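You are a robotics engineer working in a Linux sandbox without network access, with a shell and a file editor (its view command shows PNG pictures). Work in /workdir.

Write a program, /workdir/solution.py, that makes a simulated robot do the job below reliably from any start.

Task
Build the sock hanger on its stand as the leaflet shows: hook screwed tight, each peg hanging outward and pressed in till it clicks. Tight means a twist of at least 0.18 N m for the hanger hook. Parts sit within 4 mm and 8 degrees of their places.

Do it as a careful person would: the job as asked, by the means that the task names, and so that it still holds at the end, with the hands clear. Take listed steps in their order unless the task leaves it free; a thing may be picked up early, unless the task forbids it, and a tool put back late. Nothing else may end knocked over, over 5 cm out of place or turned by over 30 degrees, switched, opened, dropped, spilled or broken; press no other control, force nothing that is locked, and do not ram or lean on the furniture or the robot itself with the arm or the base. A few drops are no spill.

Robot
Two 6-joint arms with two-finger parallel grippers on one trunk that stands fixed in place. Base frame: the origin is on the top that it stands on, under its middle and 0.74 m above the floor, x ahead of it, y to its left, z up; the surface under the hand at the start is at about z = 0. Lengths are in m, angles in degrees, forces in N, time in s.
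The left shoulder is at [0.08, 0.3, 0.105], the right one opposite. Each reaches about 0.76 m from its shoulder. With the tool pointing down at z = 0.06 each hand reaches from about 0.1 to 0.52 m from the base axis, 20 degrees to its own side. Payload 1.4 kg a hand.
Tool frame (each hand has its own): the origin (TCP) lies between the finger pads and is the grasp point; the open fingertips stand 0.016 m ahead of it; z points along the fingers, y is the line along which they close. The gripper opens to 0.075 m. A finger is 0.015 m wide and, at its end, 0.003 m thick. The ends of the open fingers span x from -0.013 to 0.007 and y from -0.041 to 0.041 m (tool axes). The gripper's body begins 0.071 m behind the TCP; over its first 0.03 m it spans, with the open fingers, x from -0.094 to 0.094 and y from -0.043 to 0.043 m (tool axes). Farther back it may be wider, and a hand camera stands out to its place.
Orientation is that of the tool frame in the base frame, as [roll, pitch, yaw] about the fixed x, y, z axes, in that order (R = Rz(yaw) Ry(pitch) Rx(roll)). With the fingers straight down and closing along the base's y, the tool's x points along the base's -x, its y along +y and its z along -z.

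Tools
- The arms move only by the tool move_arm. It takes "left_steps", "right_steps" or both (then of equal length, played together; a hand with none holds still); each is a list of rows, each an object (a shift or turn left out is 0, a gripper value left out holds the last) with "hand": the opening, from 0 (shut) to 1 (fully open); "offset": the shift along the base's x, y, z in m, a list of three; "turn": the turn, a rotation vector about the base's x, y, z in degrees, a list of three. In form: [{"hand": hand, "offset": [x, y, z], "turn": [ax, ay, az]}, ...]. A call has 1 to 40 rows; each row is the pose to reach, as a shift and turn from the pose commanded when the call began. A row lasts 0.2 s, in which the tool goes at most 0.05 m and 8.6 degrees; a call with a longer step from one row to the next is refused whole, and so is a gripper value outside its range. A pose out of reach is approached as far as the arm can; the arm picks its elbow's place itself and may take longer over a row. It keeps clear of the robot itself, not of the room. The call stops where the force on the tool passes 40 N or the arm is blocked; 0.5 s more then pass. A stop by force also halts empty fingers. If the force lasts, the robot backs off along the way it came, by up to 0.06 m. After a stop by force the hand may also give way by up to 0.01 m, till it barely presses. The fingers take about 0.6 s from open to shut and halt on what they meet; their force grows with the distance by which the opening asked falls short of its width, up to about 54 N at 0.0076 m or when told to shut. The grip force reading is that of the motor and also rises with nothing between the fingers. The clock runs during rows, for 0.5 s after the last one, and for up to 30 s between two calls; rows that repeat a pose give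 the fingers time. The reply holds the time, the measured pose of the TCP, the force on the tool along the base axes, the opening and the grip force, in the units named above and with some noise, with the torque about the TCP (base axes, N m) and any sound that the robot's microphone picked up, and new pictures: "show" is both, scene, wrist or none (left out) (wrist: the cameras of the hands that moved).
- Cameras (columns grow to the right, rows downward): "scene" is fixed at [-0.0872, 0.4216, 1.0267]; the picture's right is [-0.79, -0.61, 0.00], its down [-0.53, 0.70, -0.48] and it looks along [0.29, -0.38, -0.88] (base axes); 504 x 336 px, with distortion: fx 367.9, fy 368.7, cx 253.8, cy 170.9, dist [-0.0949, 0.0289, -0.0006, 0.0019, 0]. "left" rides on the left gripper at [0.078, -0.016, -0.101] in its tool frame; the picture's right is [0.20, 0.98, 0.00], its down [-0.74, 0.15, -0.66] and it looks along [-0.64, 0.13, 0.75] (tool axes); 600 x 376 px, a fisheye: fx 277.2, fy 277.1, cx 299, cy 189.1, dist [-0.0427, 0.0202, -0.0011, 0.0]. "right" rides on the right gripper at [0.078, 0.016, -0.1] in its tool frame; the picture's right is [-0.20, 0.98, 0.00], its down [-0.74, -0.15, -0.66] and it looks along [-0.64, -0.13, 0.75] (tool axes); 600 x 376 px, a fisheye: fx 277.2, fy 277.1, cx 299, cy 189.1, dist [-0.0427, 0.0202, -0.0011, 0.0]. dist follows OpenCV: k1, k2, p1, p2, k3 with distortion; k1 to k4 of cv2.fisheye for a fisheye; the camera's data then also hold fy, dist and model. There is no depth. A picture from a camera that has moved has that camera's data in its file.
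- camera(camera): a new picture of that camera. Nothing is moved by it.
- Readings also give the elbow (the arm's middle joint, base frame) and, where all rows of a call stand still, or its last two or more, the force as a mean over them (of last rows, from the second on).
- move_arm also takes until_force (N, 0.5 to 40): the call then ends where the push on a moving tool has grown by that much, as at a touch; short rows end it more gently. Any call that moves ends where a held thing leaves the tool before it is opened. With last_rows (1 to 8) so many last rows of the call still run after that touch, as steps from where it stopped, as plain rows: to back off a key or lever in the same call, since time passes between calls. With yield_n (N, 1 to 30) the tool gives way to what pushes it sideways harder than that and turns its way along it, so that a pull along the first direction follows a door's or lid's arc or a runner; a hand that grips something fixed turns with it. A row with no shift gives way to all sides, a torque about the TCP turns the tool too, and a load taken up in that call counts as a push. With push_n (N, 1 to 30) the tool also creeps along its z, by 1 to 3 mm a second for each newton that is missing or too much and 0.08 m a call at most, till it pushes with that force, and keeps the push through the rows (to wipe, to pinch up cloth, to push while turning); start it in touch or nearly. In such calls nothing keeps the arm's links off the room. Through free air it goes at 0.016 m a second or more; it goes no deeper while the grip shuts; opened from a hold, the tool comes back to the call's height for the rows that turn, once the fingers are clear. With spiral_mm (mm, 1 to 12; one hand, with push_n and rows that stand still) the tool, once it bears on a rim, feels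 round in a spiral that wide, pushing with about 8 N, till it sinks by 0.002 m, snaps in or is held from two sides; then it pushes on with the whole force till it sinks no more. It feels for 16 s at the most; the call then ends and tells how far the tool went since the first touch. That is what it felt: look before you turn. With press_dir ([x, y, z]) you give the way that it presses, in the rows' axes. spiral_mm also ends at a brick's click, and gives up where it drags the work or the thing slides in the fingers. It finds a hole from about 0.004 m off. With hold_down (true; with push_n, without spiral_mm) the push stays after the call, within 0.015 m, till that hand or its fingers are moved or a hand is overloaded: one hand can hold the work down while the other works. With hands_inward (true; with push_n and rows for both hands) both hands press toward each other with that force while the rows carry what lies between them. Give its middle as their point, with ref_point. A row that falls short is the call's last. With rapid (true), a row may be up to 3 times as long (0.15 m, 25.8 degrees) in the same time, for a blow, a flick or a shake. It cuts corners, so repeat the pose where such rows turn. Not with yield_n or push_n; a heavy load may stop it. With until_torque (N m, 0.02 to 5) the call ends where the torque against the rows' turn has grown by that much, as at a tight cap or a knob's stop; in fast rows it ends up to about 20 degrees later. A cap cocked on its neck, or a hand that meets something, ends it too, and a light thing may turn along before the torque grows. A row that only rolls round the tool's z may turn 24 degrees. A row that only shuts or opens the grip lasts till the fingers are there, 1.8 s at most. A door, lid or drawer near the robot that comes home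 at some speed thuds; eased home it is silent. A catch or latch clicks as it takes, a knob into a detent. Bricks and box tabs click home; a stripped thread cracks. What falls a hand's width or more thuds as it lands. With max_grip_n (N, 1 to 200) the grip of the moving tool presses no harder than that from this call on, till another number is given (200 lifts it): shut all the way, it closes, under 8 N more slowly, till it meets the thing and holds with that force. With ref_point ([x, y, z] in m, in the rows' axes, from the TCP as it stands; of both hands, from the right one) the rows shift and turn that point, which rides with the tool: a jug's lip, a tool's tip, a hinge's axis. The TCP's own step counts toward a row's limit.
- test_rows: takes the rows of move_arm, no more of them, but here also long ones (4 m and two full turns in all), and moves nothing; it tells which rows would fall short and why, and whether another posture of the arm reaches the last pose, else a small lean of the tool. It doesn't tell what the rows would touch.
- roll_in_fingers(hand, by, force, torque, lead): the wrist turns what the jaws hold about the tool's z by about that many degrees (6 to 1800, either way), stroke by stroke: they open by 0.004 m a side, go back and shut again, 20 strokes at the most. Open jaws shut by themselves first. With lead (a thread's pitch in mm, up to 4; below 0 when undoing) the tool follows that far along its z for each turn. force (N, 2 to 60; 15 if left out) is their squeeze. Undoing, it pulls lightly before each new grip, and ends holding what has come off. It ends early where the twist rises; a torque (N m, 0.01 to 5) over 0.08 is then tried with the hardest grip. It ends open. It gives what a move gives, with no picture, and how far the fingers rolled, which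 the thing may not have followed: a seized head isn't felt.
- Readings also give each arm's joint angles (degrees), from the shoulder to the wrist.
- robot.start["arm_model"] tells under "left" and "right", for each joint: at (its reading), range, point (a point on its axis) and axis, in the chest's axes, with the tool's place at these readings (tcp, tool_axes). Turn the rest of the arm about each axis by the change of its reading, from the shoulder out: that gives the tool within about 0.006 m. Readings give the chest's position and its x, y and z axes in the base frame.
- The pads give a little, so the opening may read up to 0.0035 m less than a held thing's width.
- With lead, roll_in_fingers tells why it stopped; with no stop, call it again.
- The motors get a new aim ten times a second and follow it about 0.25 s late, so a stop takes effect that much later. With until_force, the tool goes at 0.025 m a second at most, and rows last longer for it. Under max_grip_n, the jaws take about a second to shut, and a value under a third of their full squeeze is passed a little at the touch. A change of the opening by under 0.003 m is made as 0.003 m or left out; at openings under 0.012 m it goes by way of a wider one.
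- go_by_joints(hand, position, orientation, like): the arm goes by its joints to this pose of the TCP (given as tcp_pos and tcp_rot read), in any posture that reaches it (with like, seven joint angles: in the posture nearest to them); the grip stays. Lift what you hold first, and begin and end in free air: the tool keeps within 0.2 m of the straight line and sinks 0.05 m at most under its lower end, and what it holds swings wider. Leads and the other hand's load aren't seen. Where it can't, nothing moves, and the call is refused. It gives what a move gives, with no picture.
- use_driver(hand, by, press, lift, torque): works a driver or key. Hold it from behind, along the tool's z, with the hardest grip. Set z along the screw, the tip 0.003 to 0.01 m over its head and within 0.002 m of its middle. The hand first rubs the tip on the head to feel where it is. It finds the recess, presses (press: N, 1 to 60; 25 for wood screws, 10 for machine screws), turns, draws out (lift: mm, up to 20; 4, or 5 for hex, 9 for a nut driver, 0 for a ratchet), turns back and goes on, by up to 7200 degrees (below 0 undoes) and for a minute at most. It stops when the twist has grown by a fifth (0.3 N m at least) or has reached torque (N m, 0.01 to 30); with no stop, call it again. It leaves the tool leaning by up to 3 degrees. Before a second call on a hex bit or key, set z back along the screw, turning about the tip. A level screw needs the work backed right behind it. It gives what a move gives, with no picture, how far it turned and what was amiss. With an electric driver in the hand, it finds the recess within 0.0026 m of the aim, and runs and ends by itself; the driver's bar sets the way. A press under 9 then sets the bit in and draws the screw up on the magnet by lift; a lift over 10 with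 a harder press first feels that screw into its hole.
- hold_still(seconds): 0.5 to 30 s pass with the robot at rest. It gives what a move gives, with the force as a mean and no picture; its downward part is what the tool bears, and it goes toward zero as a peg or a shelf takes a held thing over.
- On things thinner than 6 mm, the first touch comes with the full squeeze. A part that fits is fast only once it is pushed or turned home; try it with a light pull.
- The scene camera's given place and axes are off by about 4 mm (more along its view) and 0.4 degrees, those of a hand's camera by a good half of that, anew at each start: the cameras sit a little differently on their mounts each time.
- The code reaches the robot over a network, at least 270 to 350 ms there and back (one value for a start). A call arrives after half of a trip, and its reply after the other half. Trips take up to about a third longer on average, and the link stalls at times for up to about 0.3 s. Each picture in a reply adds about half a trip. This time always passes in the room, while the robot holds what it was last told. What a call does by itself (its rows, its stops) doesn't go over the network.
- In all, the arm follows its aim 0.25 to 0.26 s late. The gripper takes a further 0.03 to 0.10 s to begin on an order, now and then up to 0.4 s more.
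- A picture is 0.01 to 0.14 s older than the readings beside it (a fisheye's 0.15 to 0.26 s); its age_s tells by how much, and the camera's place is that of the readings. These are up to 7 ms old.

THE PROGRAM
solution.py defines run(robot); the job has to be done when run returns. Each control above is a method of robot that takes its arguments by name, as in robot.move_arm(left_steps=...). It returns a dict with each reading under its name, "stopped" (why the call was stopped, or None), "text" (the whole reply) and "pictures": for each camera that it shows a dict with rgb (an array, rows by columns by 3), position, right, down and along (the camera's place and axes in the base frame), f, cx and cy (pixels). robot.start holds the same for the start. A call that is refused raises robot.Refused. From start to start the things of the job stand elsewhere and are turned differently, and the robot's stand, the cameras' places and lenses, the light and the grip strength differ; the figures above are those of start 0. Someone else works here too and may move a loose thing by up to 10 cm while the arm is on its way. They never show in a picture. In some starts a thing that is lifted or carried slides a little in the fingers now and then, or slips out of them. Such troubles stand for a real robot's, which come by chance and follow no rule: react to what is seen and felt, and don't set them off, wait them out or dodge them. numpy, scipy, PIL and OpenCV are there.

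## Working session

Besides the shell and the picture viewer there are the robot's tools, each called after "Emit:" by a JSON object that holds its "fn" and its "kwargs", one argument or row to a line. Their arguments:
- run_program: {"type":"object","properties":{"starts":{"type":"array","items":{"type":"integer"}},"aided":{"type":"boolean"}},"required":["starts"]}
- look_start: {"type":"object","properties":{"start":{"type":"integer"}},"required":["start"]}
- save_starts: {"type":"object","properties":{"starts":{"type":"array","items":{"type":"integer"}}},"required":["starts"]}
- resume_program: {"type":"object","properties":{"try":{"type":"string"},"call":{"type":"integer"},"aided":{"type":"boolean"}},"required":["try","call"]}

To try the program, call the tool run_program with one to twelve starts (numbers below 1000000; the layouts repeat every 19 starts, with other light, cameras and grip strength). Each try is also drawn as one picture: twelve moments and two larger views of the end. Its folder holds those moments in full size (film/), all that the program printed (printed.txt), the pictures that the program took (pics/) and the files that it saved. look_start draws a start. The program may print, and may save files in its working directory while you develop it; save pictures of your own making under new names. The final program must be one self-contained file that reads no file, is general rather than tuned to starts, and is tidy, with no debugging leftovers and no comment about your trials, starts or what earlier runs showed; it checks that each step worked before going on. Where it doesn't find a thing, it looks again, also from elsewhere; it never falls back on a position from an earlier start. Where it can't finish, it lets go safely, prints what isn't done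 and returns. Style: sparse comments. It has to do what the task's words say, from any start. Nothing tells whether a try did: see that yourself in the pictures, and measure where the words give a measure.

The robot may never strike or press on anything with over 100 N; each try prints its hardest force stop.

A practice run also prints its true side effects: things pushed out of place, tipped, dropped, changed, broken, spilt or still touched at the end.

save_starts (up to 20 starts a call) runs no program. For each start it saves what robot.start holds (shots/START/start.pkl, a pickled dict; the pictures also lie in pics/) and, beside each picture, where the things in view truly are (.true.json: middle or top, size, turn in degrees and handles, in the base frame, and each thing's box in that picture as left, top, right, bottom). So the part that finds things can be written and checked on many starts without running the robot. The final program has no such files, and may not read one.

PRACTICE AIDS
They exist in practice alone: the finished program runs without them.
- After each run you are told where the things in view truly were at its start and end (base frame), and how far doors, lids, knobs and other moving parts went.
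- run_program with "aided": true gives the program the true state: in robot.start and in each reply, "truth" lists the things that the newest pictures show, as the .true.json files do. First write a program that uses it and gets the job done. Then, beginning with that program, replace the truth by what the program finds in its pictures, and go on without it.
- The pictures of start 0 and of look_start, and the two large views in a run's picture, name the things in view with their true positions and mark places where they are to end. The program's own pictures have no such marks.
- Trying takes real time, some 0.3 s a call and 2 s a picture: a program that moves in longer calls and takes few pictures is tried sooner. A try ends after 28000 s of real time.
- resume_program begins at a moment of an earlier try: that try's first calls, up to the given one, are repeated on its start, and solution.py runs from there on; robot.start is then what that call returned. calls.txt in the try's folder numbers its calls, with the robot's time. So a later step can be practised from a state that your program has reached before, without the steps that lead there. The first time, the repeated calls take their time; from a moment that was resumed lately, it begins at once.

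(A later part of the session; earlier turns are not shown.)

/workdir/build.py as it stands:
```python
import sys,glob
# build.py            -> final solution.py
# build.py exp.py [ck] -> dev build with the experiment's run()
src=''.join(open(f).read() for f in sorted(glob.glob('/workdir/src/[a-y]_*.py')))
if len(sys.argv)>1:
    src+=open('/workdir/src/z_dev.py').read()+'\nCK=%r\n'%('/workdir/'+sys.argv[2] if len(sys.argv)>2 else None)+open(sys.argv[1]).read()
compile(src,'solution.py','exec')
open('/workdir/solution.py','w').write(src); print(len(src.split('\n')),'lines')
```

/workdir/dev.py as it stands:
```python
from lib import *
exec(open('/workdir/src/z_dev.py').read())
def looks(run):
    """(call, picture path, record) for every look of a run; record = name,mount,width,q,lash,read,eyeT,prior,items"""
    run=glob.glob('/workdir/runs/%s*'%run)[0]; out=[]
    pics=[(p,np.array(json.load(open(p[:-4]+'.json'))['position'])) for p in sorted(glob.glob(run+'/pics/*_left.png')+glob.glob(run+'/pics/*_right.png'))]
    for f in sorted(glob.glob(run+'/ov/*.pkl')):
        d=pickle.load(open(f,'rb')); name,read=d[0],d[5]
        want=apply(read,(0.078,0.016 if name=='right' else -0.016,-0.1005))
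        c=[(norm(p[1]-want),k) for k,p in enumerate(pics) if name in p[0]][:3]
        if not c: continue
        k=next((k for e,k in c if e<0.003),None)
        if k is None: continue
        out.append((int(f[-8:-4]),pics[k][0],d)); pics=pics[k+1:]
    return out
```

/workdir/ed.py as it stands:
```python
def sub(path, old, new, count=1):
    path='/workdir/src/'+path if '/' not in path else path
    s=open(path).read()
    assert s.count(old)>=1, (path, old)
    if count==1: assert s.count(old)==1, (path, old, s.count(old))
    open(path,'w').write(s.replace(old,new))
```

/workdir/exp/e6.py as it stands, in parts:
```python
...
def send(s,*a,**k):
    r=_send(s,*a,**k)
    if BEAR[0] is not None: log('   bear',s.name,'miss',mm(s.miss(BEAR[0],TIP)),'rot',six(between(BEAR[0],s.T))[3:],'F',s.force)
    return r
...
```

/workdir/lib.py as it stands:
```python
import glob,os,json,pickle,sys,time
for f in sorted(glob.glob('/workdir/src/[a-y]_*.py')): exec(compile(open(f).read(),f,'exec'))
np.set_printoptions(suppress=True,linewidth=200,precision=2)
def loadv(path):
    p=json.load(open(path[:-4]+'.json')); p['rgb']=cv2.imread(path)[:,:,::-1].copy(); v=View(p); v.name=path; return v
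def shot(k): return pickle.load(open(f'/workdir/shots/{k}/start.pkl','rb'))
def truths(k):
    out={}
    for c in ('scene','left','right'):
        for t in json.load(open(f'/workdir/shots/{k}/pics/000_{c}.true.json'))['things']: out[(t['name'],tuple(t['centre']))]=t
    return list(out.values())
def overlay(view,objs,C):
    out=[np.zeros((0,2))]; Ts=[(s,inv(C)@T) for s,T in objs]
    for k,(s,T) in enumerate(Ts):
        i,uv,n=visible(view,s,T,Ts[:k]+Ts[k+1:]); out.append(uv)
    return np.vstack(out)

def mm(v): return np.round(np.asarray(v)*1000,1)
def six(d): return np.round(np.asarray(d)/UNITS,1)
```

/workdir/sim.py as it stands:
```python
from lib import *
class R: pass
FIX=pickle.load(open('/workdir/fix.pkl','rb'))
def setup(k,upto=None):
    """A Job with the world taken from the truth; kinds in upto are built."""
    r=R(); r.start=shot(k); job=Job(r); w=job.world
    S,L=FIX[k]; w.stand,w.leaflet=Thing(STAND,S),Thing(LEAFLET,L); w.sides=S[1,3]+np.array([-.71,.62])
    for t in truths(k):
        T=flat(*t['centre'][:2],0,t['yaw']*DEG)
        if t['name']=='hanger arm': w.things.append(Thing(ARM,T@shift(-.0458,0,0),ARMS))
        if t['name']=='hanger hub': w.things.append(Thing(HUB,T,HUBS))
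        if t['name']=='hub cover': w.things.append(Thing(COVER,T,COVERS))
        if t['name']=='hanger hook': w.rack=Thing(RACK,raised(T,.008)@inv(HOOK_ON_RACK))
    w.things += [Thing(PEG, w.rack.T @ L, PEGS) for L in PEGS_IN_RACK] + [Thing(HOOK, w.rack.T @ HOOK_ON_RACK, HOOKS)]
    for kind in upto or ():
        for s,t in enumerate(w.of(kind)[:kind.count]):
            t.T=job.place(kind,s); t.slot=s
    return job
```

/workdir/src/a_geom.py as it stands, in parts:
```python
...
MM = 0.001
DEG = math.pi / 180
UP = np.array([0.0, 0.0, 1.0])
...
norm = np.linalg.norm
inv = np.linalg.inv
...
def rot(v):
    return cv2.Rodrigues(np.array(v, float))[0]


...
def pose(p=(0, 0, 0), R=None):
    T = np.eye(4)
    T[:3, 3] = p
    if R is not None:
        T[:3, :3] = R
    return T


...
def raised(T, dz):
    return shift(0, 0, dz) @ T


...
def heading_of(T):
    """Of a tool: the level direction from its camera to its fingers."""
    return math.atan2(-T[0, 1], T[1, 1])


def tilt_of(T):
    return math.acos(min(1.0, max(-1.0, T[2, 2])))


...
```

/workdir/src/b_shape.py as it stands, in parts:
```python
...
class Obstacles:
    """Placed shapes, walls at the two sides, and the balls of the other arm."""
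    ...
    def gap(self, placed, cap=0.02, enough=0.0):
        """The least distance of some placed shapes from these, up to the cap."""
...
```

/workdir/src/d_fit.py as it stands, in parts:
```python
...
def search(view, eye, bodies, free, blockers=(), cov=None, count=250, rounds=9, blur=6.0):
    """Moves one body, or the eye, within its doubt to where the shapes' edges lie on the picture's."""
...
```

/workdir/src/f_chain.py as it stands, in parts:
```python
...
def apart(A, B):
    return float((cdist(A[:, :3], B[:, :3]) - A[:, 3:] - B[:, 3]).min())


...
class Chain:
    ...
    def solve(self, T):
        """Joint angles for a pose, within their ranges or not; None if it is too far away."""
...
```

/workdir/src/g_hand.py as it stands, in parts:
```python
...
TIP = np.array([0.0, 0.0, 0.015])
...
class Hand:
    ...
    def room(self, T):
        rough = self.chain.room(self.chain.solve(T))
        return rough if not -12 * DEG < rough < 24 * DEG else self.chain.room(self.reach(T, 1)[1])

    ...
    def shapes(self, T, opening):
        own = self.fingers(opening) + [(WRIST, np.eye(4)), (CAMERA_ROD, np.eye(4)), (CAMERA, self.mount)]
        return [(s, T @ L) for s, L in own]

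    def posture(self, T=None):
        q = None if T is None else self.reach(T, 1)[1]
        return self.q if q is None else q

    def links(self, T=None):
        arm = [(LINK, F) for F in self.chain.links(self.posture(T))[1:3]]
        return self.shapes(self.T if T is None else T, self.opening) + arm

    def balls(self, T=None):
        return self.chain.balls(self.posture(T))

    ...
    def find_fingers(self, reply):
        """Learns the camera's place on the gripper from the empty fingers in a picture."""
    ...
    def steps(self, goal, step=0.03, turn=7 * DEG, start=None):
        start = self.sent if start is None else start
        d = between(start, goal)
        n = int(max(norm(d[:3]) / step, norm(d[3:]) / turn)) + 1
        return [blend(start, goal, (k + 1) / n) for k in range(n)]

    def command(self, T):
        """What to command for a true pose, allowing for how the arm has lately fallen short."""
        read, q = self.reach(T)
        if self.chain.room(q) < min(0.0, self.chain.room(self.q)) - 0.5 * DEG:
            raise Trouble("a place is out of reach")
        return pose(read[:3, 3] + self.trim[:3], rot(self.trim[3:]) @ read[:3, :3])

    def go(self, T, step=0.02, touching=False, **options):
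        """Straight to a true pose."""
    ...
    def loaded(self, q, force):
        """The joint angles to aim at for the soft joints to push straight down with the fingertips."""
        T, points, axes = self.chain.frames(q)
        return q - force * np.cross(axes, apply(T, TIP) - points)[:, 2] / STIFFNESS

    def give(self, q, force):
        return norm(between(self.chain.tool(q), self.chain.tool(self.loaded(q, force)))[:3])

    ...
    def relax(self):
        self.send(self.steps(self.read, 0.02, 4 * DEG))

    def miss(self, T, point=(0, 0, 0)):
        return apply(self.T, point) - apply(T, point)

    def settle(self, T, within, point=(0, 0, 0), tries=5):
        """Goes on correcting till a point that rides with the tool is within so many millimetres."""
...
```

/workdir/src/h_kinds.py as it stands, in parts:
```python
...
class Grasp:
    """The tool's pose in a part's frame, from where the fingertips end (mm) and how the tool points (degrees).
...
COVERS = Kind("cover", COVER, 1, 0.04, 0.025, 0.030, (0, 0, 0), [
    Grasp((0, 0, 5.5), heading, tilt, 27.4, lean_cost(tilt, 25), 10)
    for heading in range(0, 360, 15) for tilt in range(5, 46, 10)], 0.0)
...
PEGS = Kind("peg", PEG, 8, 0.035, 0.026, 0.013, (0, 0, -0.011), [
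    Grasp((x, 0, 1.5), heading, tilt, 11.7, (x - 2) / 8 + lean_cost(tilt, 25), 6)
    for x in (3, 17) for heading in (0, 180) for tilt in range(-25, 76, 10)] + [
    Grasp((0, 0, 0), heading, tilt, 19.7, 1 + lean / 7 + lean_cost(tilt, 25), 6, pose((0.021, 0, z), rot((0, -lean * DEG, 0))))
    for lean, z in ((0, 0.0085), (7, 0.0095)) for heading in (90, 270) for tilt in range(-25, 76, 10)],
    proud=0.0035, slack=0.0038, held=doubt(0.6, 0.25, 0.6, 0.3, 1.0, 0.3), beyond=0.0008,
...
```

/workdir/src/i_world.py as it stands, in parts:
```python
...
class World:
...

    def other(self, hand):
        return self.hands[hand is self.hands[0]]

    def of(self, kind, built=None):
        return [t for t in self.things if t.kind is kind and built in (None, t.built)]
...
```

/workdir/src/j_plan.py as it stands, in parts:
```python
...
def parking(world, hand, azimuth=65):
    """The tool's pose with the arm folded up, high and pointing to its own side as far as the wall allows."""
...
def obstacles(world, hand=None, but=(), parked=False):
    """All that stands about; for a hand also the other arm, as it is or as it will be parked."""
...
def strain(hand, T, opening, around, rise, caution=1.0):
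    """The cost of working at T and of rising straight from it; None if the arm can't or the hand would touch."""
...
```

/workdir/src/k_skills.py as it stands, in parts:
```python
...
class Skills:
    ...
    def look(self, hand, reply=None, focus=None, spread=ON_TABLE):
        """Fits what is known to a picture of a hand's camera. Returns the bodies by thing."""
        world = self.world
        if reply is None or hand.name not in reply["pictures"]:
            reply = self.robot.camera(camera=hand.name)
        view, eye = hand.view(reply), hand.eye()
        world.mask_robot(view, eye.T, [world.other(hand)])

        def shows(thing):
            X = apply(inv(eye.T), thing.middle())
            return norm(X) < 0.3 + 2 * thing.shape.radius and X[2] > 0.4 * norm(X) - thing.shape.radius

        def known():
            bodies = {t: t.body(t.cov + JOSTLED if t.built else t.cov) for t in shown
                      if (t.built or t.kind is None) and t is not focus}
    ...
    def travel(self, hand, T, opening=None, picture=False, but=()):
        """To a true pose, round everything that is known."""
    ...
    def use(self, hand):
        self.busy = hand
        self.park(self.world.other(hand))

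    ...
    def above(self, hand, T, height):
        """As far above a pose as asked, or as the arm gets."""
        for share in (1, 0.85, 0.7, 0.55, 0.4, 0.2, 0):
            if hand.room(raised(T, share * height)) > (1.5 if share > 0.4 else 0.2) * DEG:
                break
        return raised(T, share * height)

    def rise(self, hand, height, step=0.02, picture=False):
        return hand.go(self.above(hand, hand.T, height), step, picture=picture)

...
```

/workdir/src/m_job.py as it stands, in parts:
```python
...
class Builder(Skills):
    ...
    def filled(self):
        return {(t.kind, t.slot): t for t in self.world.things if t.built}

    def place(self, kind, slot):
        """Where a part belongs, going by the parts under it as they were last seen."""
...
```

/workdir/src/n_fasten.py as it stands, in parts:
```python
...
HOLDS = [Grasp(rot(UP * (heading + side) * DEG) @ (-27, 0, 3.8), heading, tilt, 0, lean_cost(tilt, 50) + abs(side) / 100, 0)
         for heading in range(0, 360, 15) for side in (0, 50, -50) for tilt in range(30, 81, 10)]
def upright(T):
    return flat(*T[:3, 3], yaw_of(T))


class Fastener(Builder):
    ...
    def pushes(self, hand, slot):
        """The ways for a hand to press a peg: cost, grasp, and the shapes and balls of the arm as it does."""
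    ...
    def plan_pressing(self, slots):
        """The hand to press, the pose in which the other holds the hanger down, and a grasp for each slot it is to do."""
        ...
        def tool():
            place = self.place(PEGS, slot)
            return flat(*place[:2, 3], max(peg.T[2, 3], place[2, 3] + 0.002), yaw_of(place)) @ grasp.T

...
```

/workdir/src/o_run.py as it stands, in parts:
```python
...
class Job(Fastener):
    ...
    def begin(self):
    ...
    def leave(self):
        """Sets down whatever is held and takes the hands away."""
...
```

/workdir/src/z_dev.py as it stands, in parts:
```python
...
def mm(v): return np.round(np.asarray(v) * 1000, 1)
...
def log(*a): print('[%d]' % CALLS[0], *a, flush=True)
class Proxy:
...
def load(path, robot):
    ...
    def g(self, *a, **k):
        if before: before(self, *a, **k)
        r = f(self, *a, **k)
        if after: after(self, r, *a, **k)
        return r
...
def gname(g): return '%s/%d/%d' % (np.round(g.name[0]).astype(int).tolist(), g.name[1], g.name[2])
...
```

```bash
cd /workdir && sed -i 's/self\.world\.other(hand)/hand.mate/; s/world\.other(hand)/hand.mate/' src/j_plan.py src/k_skills.py src/n_fasten.py && cat > _e.py <<'EOF'
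from ed import sub
sub('i_world.py', '''    def other(self, hand):
        return self.hands[hand is self.hands[0]]

''', '')
sub('j_plan.py', '''    other = hand.mate
    T = parking(world, other) if parked else None
    return Obstacles(placed + other.links(T), world.sides + [0.01, -0.01], other.balls(T))''', '''    T = parking(world, hand.mate) if parked else None
    return Obstacles(placed + hand.mate.links(T), world.sides + [0.01, -0.01], hand.mate.balls(T))''')
EOF
python3 _e.py; grep -n "\.other(" src/*.py *.py exp/*.py | head
cat > t63.py <<'EOF'
from dev import *
import re,sys
class R: 
    Refused=Exception; start={}; last={}
for run in sys.argv[1:]:
    run=glob.glob('runs/%s*'%run)[0]
    txt=open(run+'/printed.txt').read()
    n=int(re.search(r'\[(\d+)\] CHECKPOINT pressing',txt).group(1))
    job=load(run+'/ck_%04d.pkl'%n,R()); a,b=job.hands; a.mate,b.mate=b,a
    print(run, mm(job.world.stand.T[:3,3]))
    slots=list(range(8))
    while slots:
        t0=time.time(); hand,T,gs=job.plan_pressing(slots)
        print('  ',hand.name,{k:gname(g)[10:]+' %.0f'%(1000*hand.give(hand.posture(upright(job.filled[PEGS,k].T)@g.T),20.)) for k,g in gs.items()},'hold',mm(T[:3,3]-job.world.stand.T[:3,3]),round(heading_of(T)/DEG),round(180-tilt_of(T)/DEG),'%.0f'%(1000*hand.mate.give(hand.mate.posture(T),7.)),'%.1fs'%(time.time()-t0))
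        slots=[s for s in slots if s not in gs]
EOF
python3 t63.py 029_start7621 029_start5726 028_start5927 026_start66
```

```text
solution.py:1418:    other = world.other(hand)
solution.py:1536:        world.mask_robot(view, eye.T, [world.other(hand)])
solution.py:1733:        self.park(self.world.other(hand))
solution.py:2318:            holder = self.world.other(hand)
solution.py:2379:        holder = self.world.other(hand)
t27.py:5:        job.travel=lambda hand,T,*a,**kw: print(k,hand.name,mm(T[:3,3]),round(heading_of(T)/DEG),round(hand.room(T)/DEG),len(route(hand,hand.reach(T)[1],obstacles(w,hand),.075,job.other(hand).bones(job.other(hand).q))))
exp/e5.py:81:            hand,T,ch=job.plan_pressing(left); holder=job.other(hand)
runs/029_start7621 [376.3 275.8   0. ]
   left {0: '240/10 35', 1: '120/40 59', 5: '300/20 69', 6: '270/20 65', 7: '270/10 45'} hold [ -9.8 -39.3 117.9] 76 70 81 4.1s
   right {2: '180/40 131', 3: '120/40 130', 4: '120/60 192'} hold [-19.3  33.5 121.3] -59 50 25 2.4s
runs/029_start5726 [376.6  21.8   0. ]
   right {2: '210/30 91', 3: '150/10 47', 4: '120/10 53', 5: '90/20 85', 6: '90/50 126'} hold [  1.2  40.1 119.5] -92 60 35 5.0s
   left {0: '240/20 58', 1: '180/20 52', 7: '300/20 71'} hold [  8.8 -37.  121. ] 103 50 36 2.9s
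runs/028_start5927 [385.1  20.1   0. ]
   left {0: '240/10 39', 1: '180/40 77', 5: '270/50 112', 6: '270/20 74', 7: '240/10 46'} hold [ -2.1 -38.2 121. ] 87 50 36 4.7s
   right {2: '180/20 52', 3: '120/20 57', 4: '120/30 79'} hold [ 11.4  36.4 121. ] -108 50 29 2.7s
runs/026_start66 [387.3  64.8   0. ]
   right {1: '180/40 82', 2: '240/20 56', 3: '120/20 68', 4: '120/30 95'} hold [  1.1  40.5 119.2] -91 60 32 4.7s
   left {0: '150/30 60', 5: '270/50 104', 6: '270/20 69', 7: '240/10 43'} hold [-19.6 -33.8 119.2] 59 60 64 2.9s
```

```bash
cd /workdir && cat > t64.py <<'EOF'
from dev import *
import re,sys
class R: 
    Refused=Exception; start={}; last={}
run=glob.glob('runs/029_start7621')[0]
job=load(run+'/ck_0405.pkl',R()); a,b=job.hands; a.mate,b.mate=b,a
slot=4
for hand in job.hands:
    ways=job.pushes(hand,slot); holder=hand.mate
    print(hand.name,[(gname(w[1])[10:],round(w[0],1)) for w in ways])
    around,holds=obstacles(job.world),[]
    for grasp in HOLDS:
        T=job.place(COVERS,0)@grasp.T
        cost=strain(holder,raised(T,.003),0.,around,.02)
        if cost is not None: holds.append((cost+grasp.cost,T,grasp))
    print(len(holds))
    for cost,T,g in sorted(holds,key=lambda h:h[0])[:40]:
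        body,balls=Obstacles(holder.shapes(T,0.)),holder.balls(T)
        ok=[(gname(w[1])[10:],round(w[0],1),round(1000*apart(w[3],balls))) for w in ways if apart(w[3],balls)>0.01 and body.gap(w[2],.031,.03)>.03]
        print('  ',round(cost,1),gname(g),ok[:4])
EOF
python3 t64.py
```

```text
left [('60/20', np.float64(2.4)), ('90/20', np.float64(2.5)), ('60/10', np.float64(3.0)), ('90/30', np.float64(3.0)), ('330/30', np.float64(3.3)), ('60/30', np.float64(3.7)), ('90/40', np.float64(3.9)), ('330/40', np.float64(4.0)), ('30/30', np.float64(4.0)), ('270/0', np.float64(4.1)), ('270/-10', np.float64(4.6)), ('90/50', np.float64(4.8)), ('330/50', np.float64(4.8)), ('60/40', np.float64(5.0)), ('90/60', np.float64(5.5)), ('30/40', np.float64(5.9)), ('90/70', np.float64(6.2)), ('60/50', np.float64(6.4)), ('60/60', np.float64(8.0))]
17
   0.6 [-7, 26, 4]/285/50 []
   1.1 [7, 26, 4]/255/60 []
   1.1 [-14, 23, 4]/300/60 []
   1.1 [-19, 19, 4]/315/60 []
   1.1 [-7, 26, 4]/285/60 []
   1.2 [0, 27, 4]/270/60 []
   1.3 [0, 27, 4]/270/50 []
   1.4 [-14, 23, 4]/300/50 []
   1.6 [9, 25, 4]/300/60 []
   1.6 [7, 26, 4]/255/70 []
   1.6 [-24, 11, 4]/285/60 []
   1.7 [-14, 23, 4]/300/70 []
   2.1 [9, 25, 4]/300/70 []
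   2.1 [24, 11, 4]/255/70 []
   2.1 [-9, 25, 4]/240/70 []
   2.2 [-24, 11, 4]/285/70 []
   2.6 [24, 11, 4]/255/60 []
right [('120/60', np.float64(11.5)), ('90/60', np.float64(12.4)), ('120/70', np.float64(13.5)), ('90/70', np.float64(15.1))]
41
   0.6 [14, 23, 4]/240/50 [('120/60', np.float64(11.5), 37), ('90/60', np.float64(12.4), 32), ('120/70', np.float64(13.5), 45), ('90/70', np.float64(15.1), 21)]
   0.6 [26, 7, 4]/195/50 [('120/60', np.float64(11.5), 86), ('90/60', np.float64(12.4), 76), ('120/70', np.float64(13.5), 93), ('90/70', np.float64(15.1), 68)]
   0.6 [27, 0, 4]/180/50 [('120/60', np.float64(11.5), 101), ('90/60', np.float64(12.4), 88), ('120/70', np.float64(13.5), 109), ('90/70', np.float64(15.1), 82)]
   0.6 [-7, 26, 4]/285/50 []
   0.7 [19, 19, 4]/225/50 [('120/60', np.float64(11.5), 53), ('90/60', np.float64(12.4), 48), ('120/70', np.float64(13.5), 60), ('90/70', np.float64(15.1), 37)]
   0.7 [0, 27, 4]/270/50 [('120/60', np.float64(11.5), 14), ('120/70', np.float64(13.5), 28)]
   0.8 [26, -7, 4]/165/50 [('120/60', np.float64(11.5), 114), ('90/60', np.float64(12.4), 99), ('120/70', np.float64(13.5), 123), ('90/70', np.float64(15.1), 95)]
   0.8 [23, 14, 4]/210/50 [('120/60', np.float64(11.5), 70), ('90/60', np.float64(12.4), 62), ('120/70', np.float64(13.5), 76), ('90/70', np.float64(15.1), 53)]
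   0.8 [7, 26, 4]/255/50 [('120/60', np.float64(11.5), 23), ('90/60', np.float64(12.4), 16), ('120/70', np.float64(13.5), 33)]
   0.9 [23, -13, 4]/150/50 [('120/60', np.float64(11.5), 123), ('90/60', np.float64(12.4), 93), ('120/70', np.float64(13.5), 123), ('90/70', np.float64(15.1), 106)]
   1.1 [11, 24, 4]/195/50 [('120/60', np.float64(11.5), 76), ('90/60', np.float64(12.4), 73), ('120/70', np.float64(13.5), 80), ('90/70', np.float64(15.1), 62)]
   1.1 [14, 23, 4]/240/60 [('120/60', np.float64(11.5), 52), ('90/60', np.float64(12.4), 52), ('120/70', np.float64(13.5), 56), ('90/70', np.float64(15.1), 39)]
   1.1 [-2, 27, 4]/225/50 [('120/60', np.float64(11.5), 36), ('120/70', np.float64(13.5), 39)]
   1.1 [25, -9, 4]/210/50 [('120/60', np.float64(11.5), 70), ('90/60', np.float64(12.4), 54), ('120/70', np.float64(13.5), 80), ('90/70', np.float64(15.1), 50)]
   1.1 [26, 7, 4]/195/60 [('120/60', np.float64(11.5), 105), ('90/60', np.float64(12.4), 94), ('120/70', np.float64(13.5), 112), ('90/70', np.float64(15.1), 88)]
   1.1 [22, -15, 4]/195/50 [('120/60', np.float64(11.5), 81), ('90/60', np.float64(12.4), 64), ('120/70', np.float64(13.5), 91), ('90/70', np.float64(15.1), 61)]
   1.1 [17, 21, 4]/180/50 [('120/60', np.float64(11.5), 95), ('90/60', np.float64(12.4), 88), ('120/70', np.float64(13.5), 100), ('90/70', np.float64(15.1), 79)]
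   1.1 [26, -7, 4]/165/60 [('120/60', np.float64(11.5), 124), ('90/60', np.float64(12.4), 115), ('120/70', np.float64(13.5), 125), ('90/70', np.float64(15.1), 113)]
   1.2 [27, 0, 4]/180/60 [('120/60', np.float64(11.5), 120), ('90/60', np.float64(12.4), 106), ('120/70', np.float64(13.5), 123), ('90/70', np.float64(15.1), 101)]
   1.2 [23, 14, 4]/210/60 [('120/60', np.float64(11.5), 89), ('90/60', np.float64(12.4), 80), ('120/70', np.float64(13.5), 94), ('90/70', np.float64(15.1), 73)]
   1.3 [19, 19, 4]/225/60 [('120/60', np.float64(11.5), 71), ('90/60', np.float64(12.4), 66), ('120/70', np.float64(13.5), 75), ('90/70', np.float64(15.1), 57)]
   1.3 [7, 26, 4]/255/60 [('120/60', np.float64(11.5), 33), ('90/60', np.float64(12.4), 35), ('120/70', np.float64(13.5), 38), ('90/70', np.float64(15.1), 21)]
   1.3 [0, 27, 4]/270/60 [('120/60', np.float64(11.5), 15), ('120/70', np.float64(13.5), 22)]
   1.4 [-7, 26, 4]/285/60 [('120/70', np.float64(13.5), 16)]
   1.5 [27, 5, 4]/240/50 [('120/60', np.float64(11.5), 50), ('90/60', np.float64(12.4), 34), ('120/70', np.float64(13.5), 61), ('90/70', np.float64(15.1), 30)]
   1.5 [11, -24, 4]/165/50 [('120/60', np.float64(11.5), 101), ('90/60', np.float64(12.4), 81), ('120/70', np.float64(13.5), 111), ('90/70', np.float64(15.1), 80)]
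   1.6 [11, 24, 4]/195/60 [('120/60', np.float64(11.5), 95), ('90/60', np.float64(12.4), 79), ('120/70', np.float64(13.5), 99), ('90/70', np.float64(15.1), 74)]
   1.6 [24, 11, 4]/255/60 [('120/60', np.float64(11.5), 47), ('90/60', np.float64(12.4), 37), ('120/70', np.float64(13.5), 56), ('90/70', np.float64(15.1), 29)]
   1.6 [-9, 25, 4]/240/60 [('120/60', np.float64(11.5), 33), ('120/70', np.float64(13.5), 35)]
   1.6 [25, -9, 4]/210/60 [('120/60', np.float64(11.5), 87), ('90/60', np.float64(12.4), 74), ('120/70', np.float64(13.5), 96), ('90/70', np.float64(15.1), 68)]
   1.6 [-24, 11, 4]/285/60 []
   1.7 [11, -24, 4]/165/60 [('120/60', np.float64(11.5), 115), ('90/60', np.float64(12.4), 100), ('120/70', np.float64(13.5), 116), ('90/70', np.float64(15.1), 99)]
   2.0 [14, 23, 4]/240/70 [('120/60', np.float64(11.5), 69), ('90/60', np.float64(12.4), 56), ('120/70', np.float64(13.5), 71), ('90/70', np.float64(15.1), 50)]
   2.0 [26, 7, 4]/195/70 [('120/60', np.float64(11.5), 113), ('90/60', np.float64(12.4), 95), ('120/70', np.float64(13.5), 114), ('90/70', np.float64(15.1), 91)]
   2.1 [11, 24, 4]/195/70 [('120/60', np.float64(11.5), 103), ('90/60', np.float64(12.4), 81), ('120/70', np.float64(13.5), 104), ('90/70', np.float64(15.1), 75)]
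   2.1 [24, 11, 4]/255/70 [('120/60', np.float64(11.5), 57), ('90/60', np.float64(12.4), 54), ('120/70', np.float64(13.5), 62), ('90/70', np.float64(15.1), 42)]
   2.1 [-9, 25, 4]/240/70 [('120/60', np.float64(11.5), 52), ('90/60', np.float64(12.4), 39), ('120/70', np.float64(13.5), 51), ('90/70', np.float64(15.1), 32)]
   2.1 [25, -9, 4]/210/70 [('120/60', np.float64(11.5), 100), ('90/60', np.float64(12.4), 88), ('120/70', np.float64(13.5), 100), ('90/70', np.float64(15.1), 85)]
   2.2 [11, -24, 4]/165/70 [('120/60', np.float64(11.5), 116), ('90/60', np.float64(12.4), 104), ('120/70', np.float64(13.5), 117), ('90/70', np.float64(15.1), 104)]
   2.3 [23, -13, 4]/150/60 [('120/60', np.float64(11.5), 124), ('90/60', np.float64(12.4), 109), ('120/70', np.float64(13.5), 125), ('90/70', np.float64(15.1), 110)]
```

```bash
cd /workdir && cat src/e_parts.py | sed -n 1,128p
```

```text
# ---------------------------------------------------------------- the parts, as measured (mm)

SIDEWAYS = pose(R=rot((math.pi / 2, 0, 0)))
LEAFLET_SLOPE = 0.532


def arm_shape():
    """Origin under the round hole, x toward the head."""
    s = Shape("teal")
    s.prism(rect(-7.5, 82, -5.85, 5.85), 0, 11.6)
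    s.prism(rect(82, 99.1, -8.6, 8.6), 0, 14.5)
    s.prism(square(3.5, 90.5), 0, 14.5, edges="tb", hole=True)
    s.prism(circle(2.85, 10), 0, 11.6, edges="tb", hole=True)
    return s.done()


def hub_shape():
    """Origin under the foot, x toward a pin."""
    s = Shape("blue")
    s.cylinder(14, 0, 14, edges="")
    s.cylinder(44.8, 14, 20, 64)
    s.cylinder(20, 20, 31.8, 40)
    s.cylinder(7.04, 31.8, 48.8, 16)
    s.cylinder(3.9, 48.8, 61, 12, edges="s")
    s.cylinder(3, 61, 62, 12, edges="t")
    for k in range(8):
        s.prism([[24.9, -3], [41.9, -10], [41.9, 10], [24.9, 3]], 20, 31.2, T=flat(0, 0, 0, (k + 0.5) * 45 * DEG))
        s.cylinder(1.3, 20, 28.9, 8, at=(30, 0), T=flat(0, 0, 0, k * 45 * DEG), edges="t")
    return s.done()


def cover_shape():
    s = Shape("blue")
    s.cylinder(44.8, 0, 3.8, 64)
    s.cylinder(13.7, 3.8, 18.3, 32)
    s.prism(circle(7.5, 20), 0, 18.3, edges="t", hole=True)
    return s.done()


def hook_shape():
    """Origin under the cap, the ring in the x-z plane."""
    s = Shape("white")
    s.cylinder(13.05, 0, 13.8, 12)
    s.loft([np.c_[circle(r, 12), np.full(12, z)] for r, z in ((13.05, 13.8), (4, 21))], edges=False)
    ring = [(23.5 * math.cos(a), 0, 62.5 + 23.5 * math.sin(a)) for a in np.linspace(-40, 200, 9) * DEG]
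    s.wire(4, [(0, 0, 21), (0, 0, 32)] + ring)
    return s.done()


def peg_shape():
    """Origin on the pin's axis under the block, x toward the clip."""
    s = Shape("yellow", 1.5)
    s.prism([[-6.9, 0], [12.8, 0], [12.05, 7.2], [-6.9, 7.2]], -5.88, 5.88, T=SIDEWAYS)
    s.prism(square(2.76), -10, 0)
    leg = np.array([[14.9, -18.7], [19.9, -18.7], [14.55, 15.4], [11.15, 15.4]])
    s.prism(leg, -5.83, 5.83, T=SIDEWAYS)
    s.prism(([42, 0] + leg * [-1, 1])[::-1], -5.83, 5.83, T=SIDEWAYS)
    s.prism([[14.1, -52], [27.9, -52], [27.1, -18.7], [14.9, -18.7]], -5.83, 5.83, T=SIDEWAYS)
    return s.done()


def stand_shape():
    s = Shape(None, 3.0)
    s.prism(square(69.9), 0, 12.6)
    s.prism(square(30), 12.6, 83.8)
    s.prism(square(15.7), 0, 83.8, edges="t", hole=True)
    outer, inner = (circle(r, 32, phase=-2.7 * DEG) for r in (94.4, 80.1))
    s.prism(outer, 80, 89.7, smooth=True, solid=False)
    s.prism(inner, 80, 89.7, edges="tb", hole=True)
    for i in range(32):
        s.prism([inner[i - 1], outer[i - 1], outer[i], inner[i]], 80, 89.7, edges="")
    for k in range(4):
        s.prism(rect(30, 82, -8.9, 8.9), 68.2, 79.5, T=flat(0, 0, 0, k * 90 * DEG))
    return s.done()


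def rack_shape():
    """Origin under the pin of the first peg, x as the pegs face."""
    s = Shape(None, 3.0)
    s.prism(rect(4.7, 109.1, -17, 250), 0, 7.7)
    for x in (0, 72):
        s.prism(rect(x + 7.1, x + 34.9, -14.7, 165.1), 7.7, 27.1)
    return s.done()


def leaflet_shape():
    """Origin in the middle of its lower edge, x toward its back."""
    s, lean, front = Shape(None, 8.0), pose(R=rot((0, math.atan(LEAFLET_SLOPE), 0))), (-1, 0, 0)
    s.prism(rect(0, 1, -211, 211), 0, 300, T=lean)
    for y in (-102, 0, 102):
        s.edge((0, y, 15), (0, y, 260), front, front, T=lean, count=16)
    s.edge((0, -195, 140), (0, 195, 140), front, front, T=lean, count=24)
    s.prism([[1, 0], [200, 0], [141, 264]], -211, 211, T=SIDEWAYS, edges="")
    return s.done()


def finger_shape(side):
    """In the tool's axes, with the gripping face at y = 0."""
    s = Shape(None, 1.5)
    s.loft([[(near, side * back, z), (near, side * thick, z), (far, side * thin, z), (far, 0, z)]
            for z, near, far, back, thick, thin in
            ((14.8, 7, -5, 0, 2.7, 2.7), (-12.75, 7, -26.6, 0.66, 7.3, 2.7), (-50, 7, -45, 3.1, 22.8, 7.3))])
    return s.done()


def box_shape(*boxes):
    s = Shape(None, 4.0)
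    for x0, x1, y0, y1, z0, z1 in boxes:
        s.prism(rect(x0, x1, y0, y1), z0, z1)
    return s.done()


ARM, HUB, COVER, HOOK, PEG = arm_shape(), hub_shape(), cover_shape(), hook_shape(), peg_shape()
STAND, RACK, LEAFLET = stand_shape(), rack_shape(), leaflet_shape()
PEGS_IN_RACK = [shift(0.072 * row, 0.05 * k, 0.0602) for row in range(2) for k in range(4)]
HOOK_ON_RACK = shift(0.057, 0.230, 0.008)
FINGERS = {side: finger_shape(side) for side in (1, -1)}
FINGER_BASES = {side: box_shape((-65, 7, *sorted((0, side * 23)), -62, -48), (-90, 7, *sorted((0, side * 23)), -72, -56))
                for side in (1, -1)}
WRIST = box_shape((-92, 7, -45, 45, -100, -62), (-78, -10, -34, 34, -220, -100))
CAMERA = box_shape((-15, 15, -15, 15, -26, 2))
CAMERA_ROD = box_shape((-15, 85, -22, 22, -128, -108))
LINK = box_shape((-40, 300, -38, 38, -38, 38))
ROOM = box_shape((-30, 30, -30, 30, 0, 140))
POST = box_shape((-50, 50, -50, 50, 0, 150), (-40, 40, -105, 105, 0, 8))
MAST = box_shape((-45, 45, -45, 45, 0, 60), (-35, 35, -35, 35, 60, 600))
```

```bash
cd /workdir && cat > exp/e8.py <<'EOF'
exec(open('/workdir/exp/e6.py').read()) if False else None
def run(robot):
    robot=Proxy(robot); job=Job(robot)
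    for hand in job.hands: hand.find_fingers(robot.start)
    job.begin(); left,right=job.hands; S=job.world.stand.T
    job.use(right)
    P=S@pose(rot(UP*-50*DEG)@(0.087,0,0.0897))
    T=pose(P[:3,3])@Grasp((0,0,0),47,60,0).T
    job.look(right,job.travel(right,job.above(right,T,0.02),0.0,picture=True))
    for size in (0.024,0.032,0.045,0.1):
        right.go(raised(T,0.005)); right.settle(raised(T,0.004),(1,1,3),TIP,2)
        lead=np.zeros(3); give=right.give(right.q,28.0); log('SIZE',size,'give',mm(give),'room',right.chain.room(right.q)/DEG)
        for load in np.linspace(0,28.0,round(give/size)+1):
            read=right.command(pose(lead)@T); q=right.chain.solve(read)
            if right.chain.room(right.loaded(q,load))<0: log('no room',load); break
            goal=right.chain.tool(right.loaded(q,load))@inv(right.chain.tool(q))@read
            r=right.send(right.steps(goal,0.006,2*DEG)); miss=right.miss(T,TIP)
            log('  load %.1f'%load,'lag',mm(right.read[:3,3]-goal[:3,3]),'miss',mm(miss),'F',right.force,'left',mm(r['left_tcp_pos']))
            if r['stopped'] or norm(miss/(7,7,13))>MM: break
            lead=np.r_[lead[:2]-0.6*miss[:2],miss[2]]
        right.relax(); job.look(right,job.rise(right,0.02,0.01,True))
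    job.leave()
EOF
python3 build.py exp/e8.py
```

```text
2605 lines
```

Emit:
{"fn": "run_program", "kwargs": {
  "starts": [7621],
  "aided": true
}}

```text
start 7621: the program ran to its end; ended at 131 s after 54 calls; force stops 0; side effects: none; picture: runs/030_start7621/film.png
truly, at the start (base frame, m): hanger hub middle [0.196, -0.18, 0.031], turned -103.0 degrees; hub cover middle [0.429, -0.217, 0.009], turned -60.0 degrees; hanger arm middle [0.249, 0.478, 0.008], turned -82.0 degrees; hanger arm middle [0.312, 0.477, 0.008], turned -97.0 degrees; hanger arm middle [0.373, 0.465, 0.008], turned -73.0 degrees; hanger arm middle [0.457, 0.392, 0.008], turned -67.0 degrees; hanger arm middle [0.204, 0.555, 0.008], turned -93.0 degrees; hanger arm middle [0.286, 0.604, 0.008], turned -63.0 degrees; hanger arm middle [0.378, 0.593, 0.008], turned -85.0 degrees; hanger arm middle [0.539, 0.566, 0.008], turned -119.0 degrees; hanger hook middle [0.454, 0.009, 0.054], turned -119.0 degrees; sock peg middle [0.275, 0.16, 0.042], turned -119.0 degrees; sock peg middle [0.319, 0.136, 0.042], turned -119.0 degrees; sock peg middle [0.363, 0.112, 0.042], turned -119.0 degrees; sock peg middle [0.406, 0.088, 0.042], turned -119.0 degrees; sock peg middle [0.24, 0.097, 0.042], turned -119.0 degrees
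truly, at the end (base frame, m): hanger hub middle [0.196, -0.18, 0.031], turned -103.0 degrees; hub cover middle [0.429, -0.217, 0.009], turned -60.0 degrees; hanger arm middle [0.249, 0.478, 0.008], turned -82.0 degrees; hanger arm middle [0.312, 0.477, 0.008], turned -97.0 degrees; hanger arm middle [0.373, 0.465, 0.008], turned -73.0 degrees; hanger arm middle [0.457, 0.392, 0.008], turned -67.0 degrees; hanger arm middle [0.286, 0.604, 0.008], turned -63.0 degrees; hanger arm middle [0.378, 0.593, 0.008], turned -85.0 degrees; hanger arm middle [0.539, 0.566, 0.008], turned -119.0 degrees; hanger hook middle [0.454, 0.009, 0.054], turned -119.0 degrees; sock peg middle [0.275, 0.16, 0.042], turned -119.0 degrees; sock peg middle [0.319, 0.136, 0.042], turned -119.0 degrees; sock peg middle [0.363, 0.112, 0.042], turned -119.0 degrees; sock peg middle [0.406, 0.088, 0.042], turned -119.0 degrees; sock peg middle [0.24, 0.097, 0.042], turned -119.0 degrees; sock peg middle [0.284, 0.073, 0.042], turned -119.0 degrees
 479.1 306.8]
[36]     move_arm stopped: None ['stops so far: 2']
[37]     move_arm stopped: None ['stops so far: 2']
[37] look right eye [ 0.  -0.1 -0.4  0.   0.  -0. ] stand:0.74/643 leaf:0.62/194 rack:0.82/122 0.0s
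[38]     move_arm stopped: None ['stops so far: 2']
[39]     move_arm stopped: None ['stops so far: 2']
[40]     move_arm stopped: None ['stops so far: 2']
[40] SIZE 0.045 give 279.8 room 43.61726984809623
[41]     move_arm stopped: None ['stops so far: 2']
[41]   load 0.0 lag [-3.8 -3.6 -3.5] miss [-1.1 -0.4  0.4] F [-1.6 -2.4  0.4] left [145.8 479.1 306.8]
[42]     move_arm stopped: None ['stops so far: 2']
[42]   load 4.7 lag [ 9.4 13.5 42.3] miss [-0.9 -0.9 -1.3] F [1.  2.5 7.1] left [145.8 479.1 306.8]
[43]     move_arm stopped: None ['stops so far: 2']
[43]   load 9.3 lag [23.  35.5 85.7] miss [-2.5 -0.9 -3.6] F [-1.  -2.1 13.8] left [145.7 479.2 306.8]
[44]     move_arm stopped: stopped in row 9 (right hand): the arm was blocked (hand on something outside); the commanded pose is now the measured one ['stops so far: 3', 'stopped in row 9 (right hand): the arm was blocked (hand on something outside); the commanded pose is now the measured one']
[44]   load 14.0 lag [ 45.1  63.  133.9] miss [1.  2.5 3.9] F [-0.6  0.1 -0.6] left [145.9 479.1 306.8]
[45]     move_arm stopped: None ['stops so far: 3']
[46]     move_arm stopped: None ['stops so far: 3']
[46] look right eye [ 0.1  0.5  0.1 -0.1  0.1 -0.1] stand:0.71/632 leaf:0.66/190 rack:0.76/159 0.1s
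[47]     move_arm stopped: None ['stops so far: 3']
[48]     move_arm stopped: None ['stops so far: 3']
[49]     move_arm stopped: None ['stops so far: 3']
[49] SIZE 0.1 give 277.9 room 43.01726984809623
[50]     move_arm stopped: None ['stops so far: 3']
[50]   load 0.0 lag [-4.2 -3.  -3.8] miss [-1.2  0.  -0.1] F [0.5 0.7 1.7] left [145.9 479.1 306.9]
[51]     move_arm stopped: stopped in row 18 (right hand): the arm was blocked (hand on something outside); the commanded pose is now the measured one ['stops so far: 4', 'stopped in row 18 (right hand): the arm was blocked (hand on something outside); the commanded pose is now the measured one']
[51]   load 9.3 lag [27.7 40.8 94.1] miss [1.2 4.3 6.8] F [ 0.6  0.6 -0.5] left [145.9 479.1 306.9]
[52]     move_arm stopped: None ['stops so far: 4']
[53]     move_arm stopped: None ['stops so far: 4']
[53] look right eye [-0.1 -0.6 -0.1  0.1  0.1  0. ] stand:0.76/657 leaf:0.63/191 rack:0.84/122 0.0s
[54]     move_arm stopped: None ['stops so far: 4']
```

```bash
cd /workdir; grep -E "SIZE|load|blocked" runs/030_start7621/printed.txt | cut -c1-200
```

```text
[21] SIZE 0.024 give 281.5 room 43.61726984809623
[22]   load 0.0 lag [ 0.2 -0.7  2.8] miss [0.1 0.3 1. ] F [-2.  -4.8 -0.4] left [145.3 479.3 306.8]
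[23]   load 2.3 lag [ 6.5  8.  24.5] miss [-0.2  0.2 -0.3] F [-1.6 -3.2  1.3] left [145.3 479.3 306.8]
[24]   load 4.7 lag [13.8 17.1 47.7] miss [-0.  -0.4 -1.1] F [0.6 0.1 5. ] left [145.3 479.3 306.8]
[25]   load 7.0 lag [21.5 27.2 69.3] miss [-0.3 -0.6 -2.3] F [-1.1 -2.   7. ] left [145.3 479.3 306.8]
[26]     move_arm stopped: stopped in row 5 (right hand): the arm was blocked (hand on something outside); the commanded pose is now the measured one ['stops so far: 1', 'stopped in row 5 (right hand)
[26]   load 9.3 lag [33.6 41.8 98.6] miss [3.4 3.  6. ] F [ 1.3 -0.1  0. ] left [145.6 479.2 306.8]
[31] SIZE 0.032 give 278.2 room 43.61726984809623
[32]   load 0.0 lag [-3.8 -3.9 -3.2] miss [-0.7 -0.9  0.7] F [0.4 1.3 1.4] left [145.6 479.2 306.8]
[33]   load 3.1 lag [ 4.6  6.8 26.9] miss [-1.  -0.9 -1.2] F [-2.  -2.8  3.1] left [145.6 479.2 306.8]
[34]   load 6.2 lag [13.8 19.1 58. ] miss [-0.8 -1.7 -2.4] F [-1.2 -0.7 11.1] left [145.6 479.2 306.8]
[35]     move_arm stopped: stopped in row 6 (right hand): the arm was blocked (hand on something outside); the commanded pose is now the measured one ['stops so far: 2', 'stopped in row 6 (right hand)
[35]   load 9.3 lag [27.4 36.9 95.5] miss [1.7 2.4 5.5] F [-0.7  0.1 -0.7] left [145.8 479.1 306.8]
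[40] SIZE 0.045 give 279.8 room 43.61726984809623
[41]   load 0.0 lag [-3.8 -3.6 -3.5] miss [-1.1 -0.4  0.4] F [-1.6 -2.4  0.4] left [145.8 479.1 306.8]
[42]   load 4.7 lag [ 9.4 13.5 42.3] miss [-0.9 -0.9 -1.3] F [1.  2.5 7.1] left [145.8 479.1 306.8]
[43]   load 9.3 lag [23.  35.5 85.7] miss [-2.5 -0.9 -3.6] F [-1.  -2.1 13.8] left [145.7 479.2 306.8]
[44]     move_arm stopped: stopped in row 9 (right hand): the arm was blocked (hand on something outside); the commanded pose is now the measured one ['stops so far: 3', 'stopped in row 9 (right hand)
[44]   load 14.0 lag [ 45.1  63.  133.9] miss [1.  2.5 3.9] F [-0.6  0.1 -0.6] left [145.9 479.1 306.8]
[49] SIZE 0.1 give 277.9 room 43.01726984809623
[50]   load 0.0 lag [-4.2 -3.  -3.8] miss [-1.2  0.  -0.1] F [0.5 0.7 1.7] left [145.9 479.1 306.9]
[51]     move_arm stopped: stopped in row 18 (right hand): the arm was blocked (hand on something outside); the commanded pose is now the measured one ['stops so far: 4', 'stopped in row 18 (right han
[51]   load 9.3 lag [27.7 40.8 94.1] miss [1.2 4.3 6.8] F [ 0.6  0.6 -0.5] left [145.9 479.1 306.9]
```

```bash
cd /workdir && cat mock.py | head -150; for r in runs/029_start5726 runs/029_start7621 runs/028_start5927 runs/026_start66; do grep -E "bear|PRESS|HOME|snap" $r/printed.txt | awk '/HOME/{n=0} /bear/{n++} /PRESSED/{printf "%s:%d ", $4, (n-1)*4}'; echo; done
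```

```text
# kinematic stand-in for the robot, to catch Python errors and planning dead ends
from sim import *
exec(open('/workdir/src/z_dev.py').read()); Skills.look=_look
_save=save; save=lambda *a:None
exec(open('/workdir/exp/e6.py').read())
class Mock:
    class Refused(Exception): pass
    def __init__(s,k):
        s.start=shot(k); s.job=None; s.state=dict(s.start); s.cmd={}; s.turned=0; s.rows=0; s.calls=0; s.floor={}
    def camera(s,camera): return s.state
    def move_arm(s,show=None,until_torque=None,until_force=None,**kw):
        (key,rows),=kw.items(); name=key[:-6]; hand=s.job.hands[name=='right']; assert 0<len(rows)<=40
        T0=s.cmd.get(name,hand.sent); prev=T0; st=dict(s.state); st['stopped']=None; st['text']='time'; s.rows+=len(rows)+2.5; s.calls+=1
        if until_torque and s.turned>=5: rows=rows[:2]; st['stopped']='torque'
        for r in rows:
            T=pose(T0[:3,3]+r['offset'],rot(np.array(r['turn'])*DEG)@T0[:3,:3]); d=between(prev,T)
            if norm(d[:3])>0.05 or norm(d[3:])>8.6*DEG: raise s.Refused('step %s'%six(d))
            prev=T
        s.cmd[name]=T; F=0
        if BEAR[0] is not None:
            F=s.load=s.load+4; T=hand.reach(BEAR[0])[0]
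            if F>19: st['text']='heard: snap'
        else: s.load=-4
        if hand.thing and SEAT[0] is not None:
            P=T@hand.thing.T; G=SEAT[0](); low=G[2,3]+hand.thing.kind.proud*.8
            if P[2,3]<low and norm((P-G)[:2,3])<.006: T=raised(T,low-P[2,3])
        q=hand.chain.solve(T); assert q is not None
        if hand.chain.room(q)<0: log('OUT OF RANGE',name,np.round(q/DEG))
        J=np.array(st[name+'_joint angles'],float); J[hand.chain.use]=q/DEG; st[name+'_joint angles']=J
        st[name+'_tcp_pos']=T[:3,3]; st[name+'_tcp_rot']=Rotation.from_matrix(T[:3,:3]).as_euler('xyz',degrees=True); st[name+'_force']=[0,0,F]
        if 'hand' in rows[-1]: st[name+'_grip_width']=max(rows[-1]['hand']*STROKE,WIDTH[0])
        s.turned+=until_torque is not None
        st[name+'_torque']=[0,0,0.5 if s.turned>5 and s.job.filled[HOOKS,0].fast==False else 0]
        s.state=st; return st
WIDTH=[0]; SEAT=[None]
wrap_method(Builder,'seat',before=lambda s,h,p: SEAT.__setitem__(0,p))
_pick=Skills.pick
def pick(s,hand,thing,grasp): WIDTH[0]=grasp.width-0.001; _pick(s,hand,thing,grasp)
Skills.pick=pick
wrap_method(Hand,'let_go',lambda s,r: WIDTH.__setitem__(0,0))
def look(s,hand,reply=None,focus=None,spread=None):
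    if not focus: return {}
    if focus.kind is HOOKS and focus.built and s.robot.r.turned>5: focus.T[2,3]=s.place(HOOKS,0)[2,3]
    b=focus.body(SEATED); b.score,b.seen=1,100
    return {focus:b}
Skills.look=look
def fresh(k,upto=None):
    j0=setup(k,upto); m=Mock(k); job=Job(Proxy(m)); m.job=job; w=job.world
    w.__dict__.update({a:b for a,b in j0.world.__dict__.items() if a!='hands'})
    for t in w.things: t.sure=1; t.cov=SEATED
    for h in job.hands: job.park(h)
    job.ready=True
    return job,m
if __name__=='__main__':
  for k in map(int,sys.argv[1:]):
    job,m=fresh(k); t0=time.time(); job.make_room()
    _skew=Fastener.skew
    job.skew=lambda: (_skew(job),2*DEG)[1]
    job.work(); job.leave(); print('RESULT',k,[t[0] for t in job.to_do()],m.calls,'calls',m.rows*0.2,'s',round(time.time()-t0))
True:20 True:20 True:20 True:20 True:20 True:20 True:20 True:20 
True:20 True:20 True:20 True:20 True:20 True:20 True:20 False:12 False:12 
False:12 True:20 True:20 True:20 False:16 True:20 True:20 True:20 True:20 False:12 True:20 
True:20 True:20 True:20 True:20 True:20 True:20 True:20 True:20 
```

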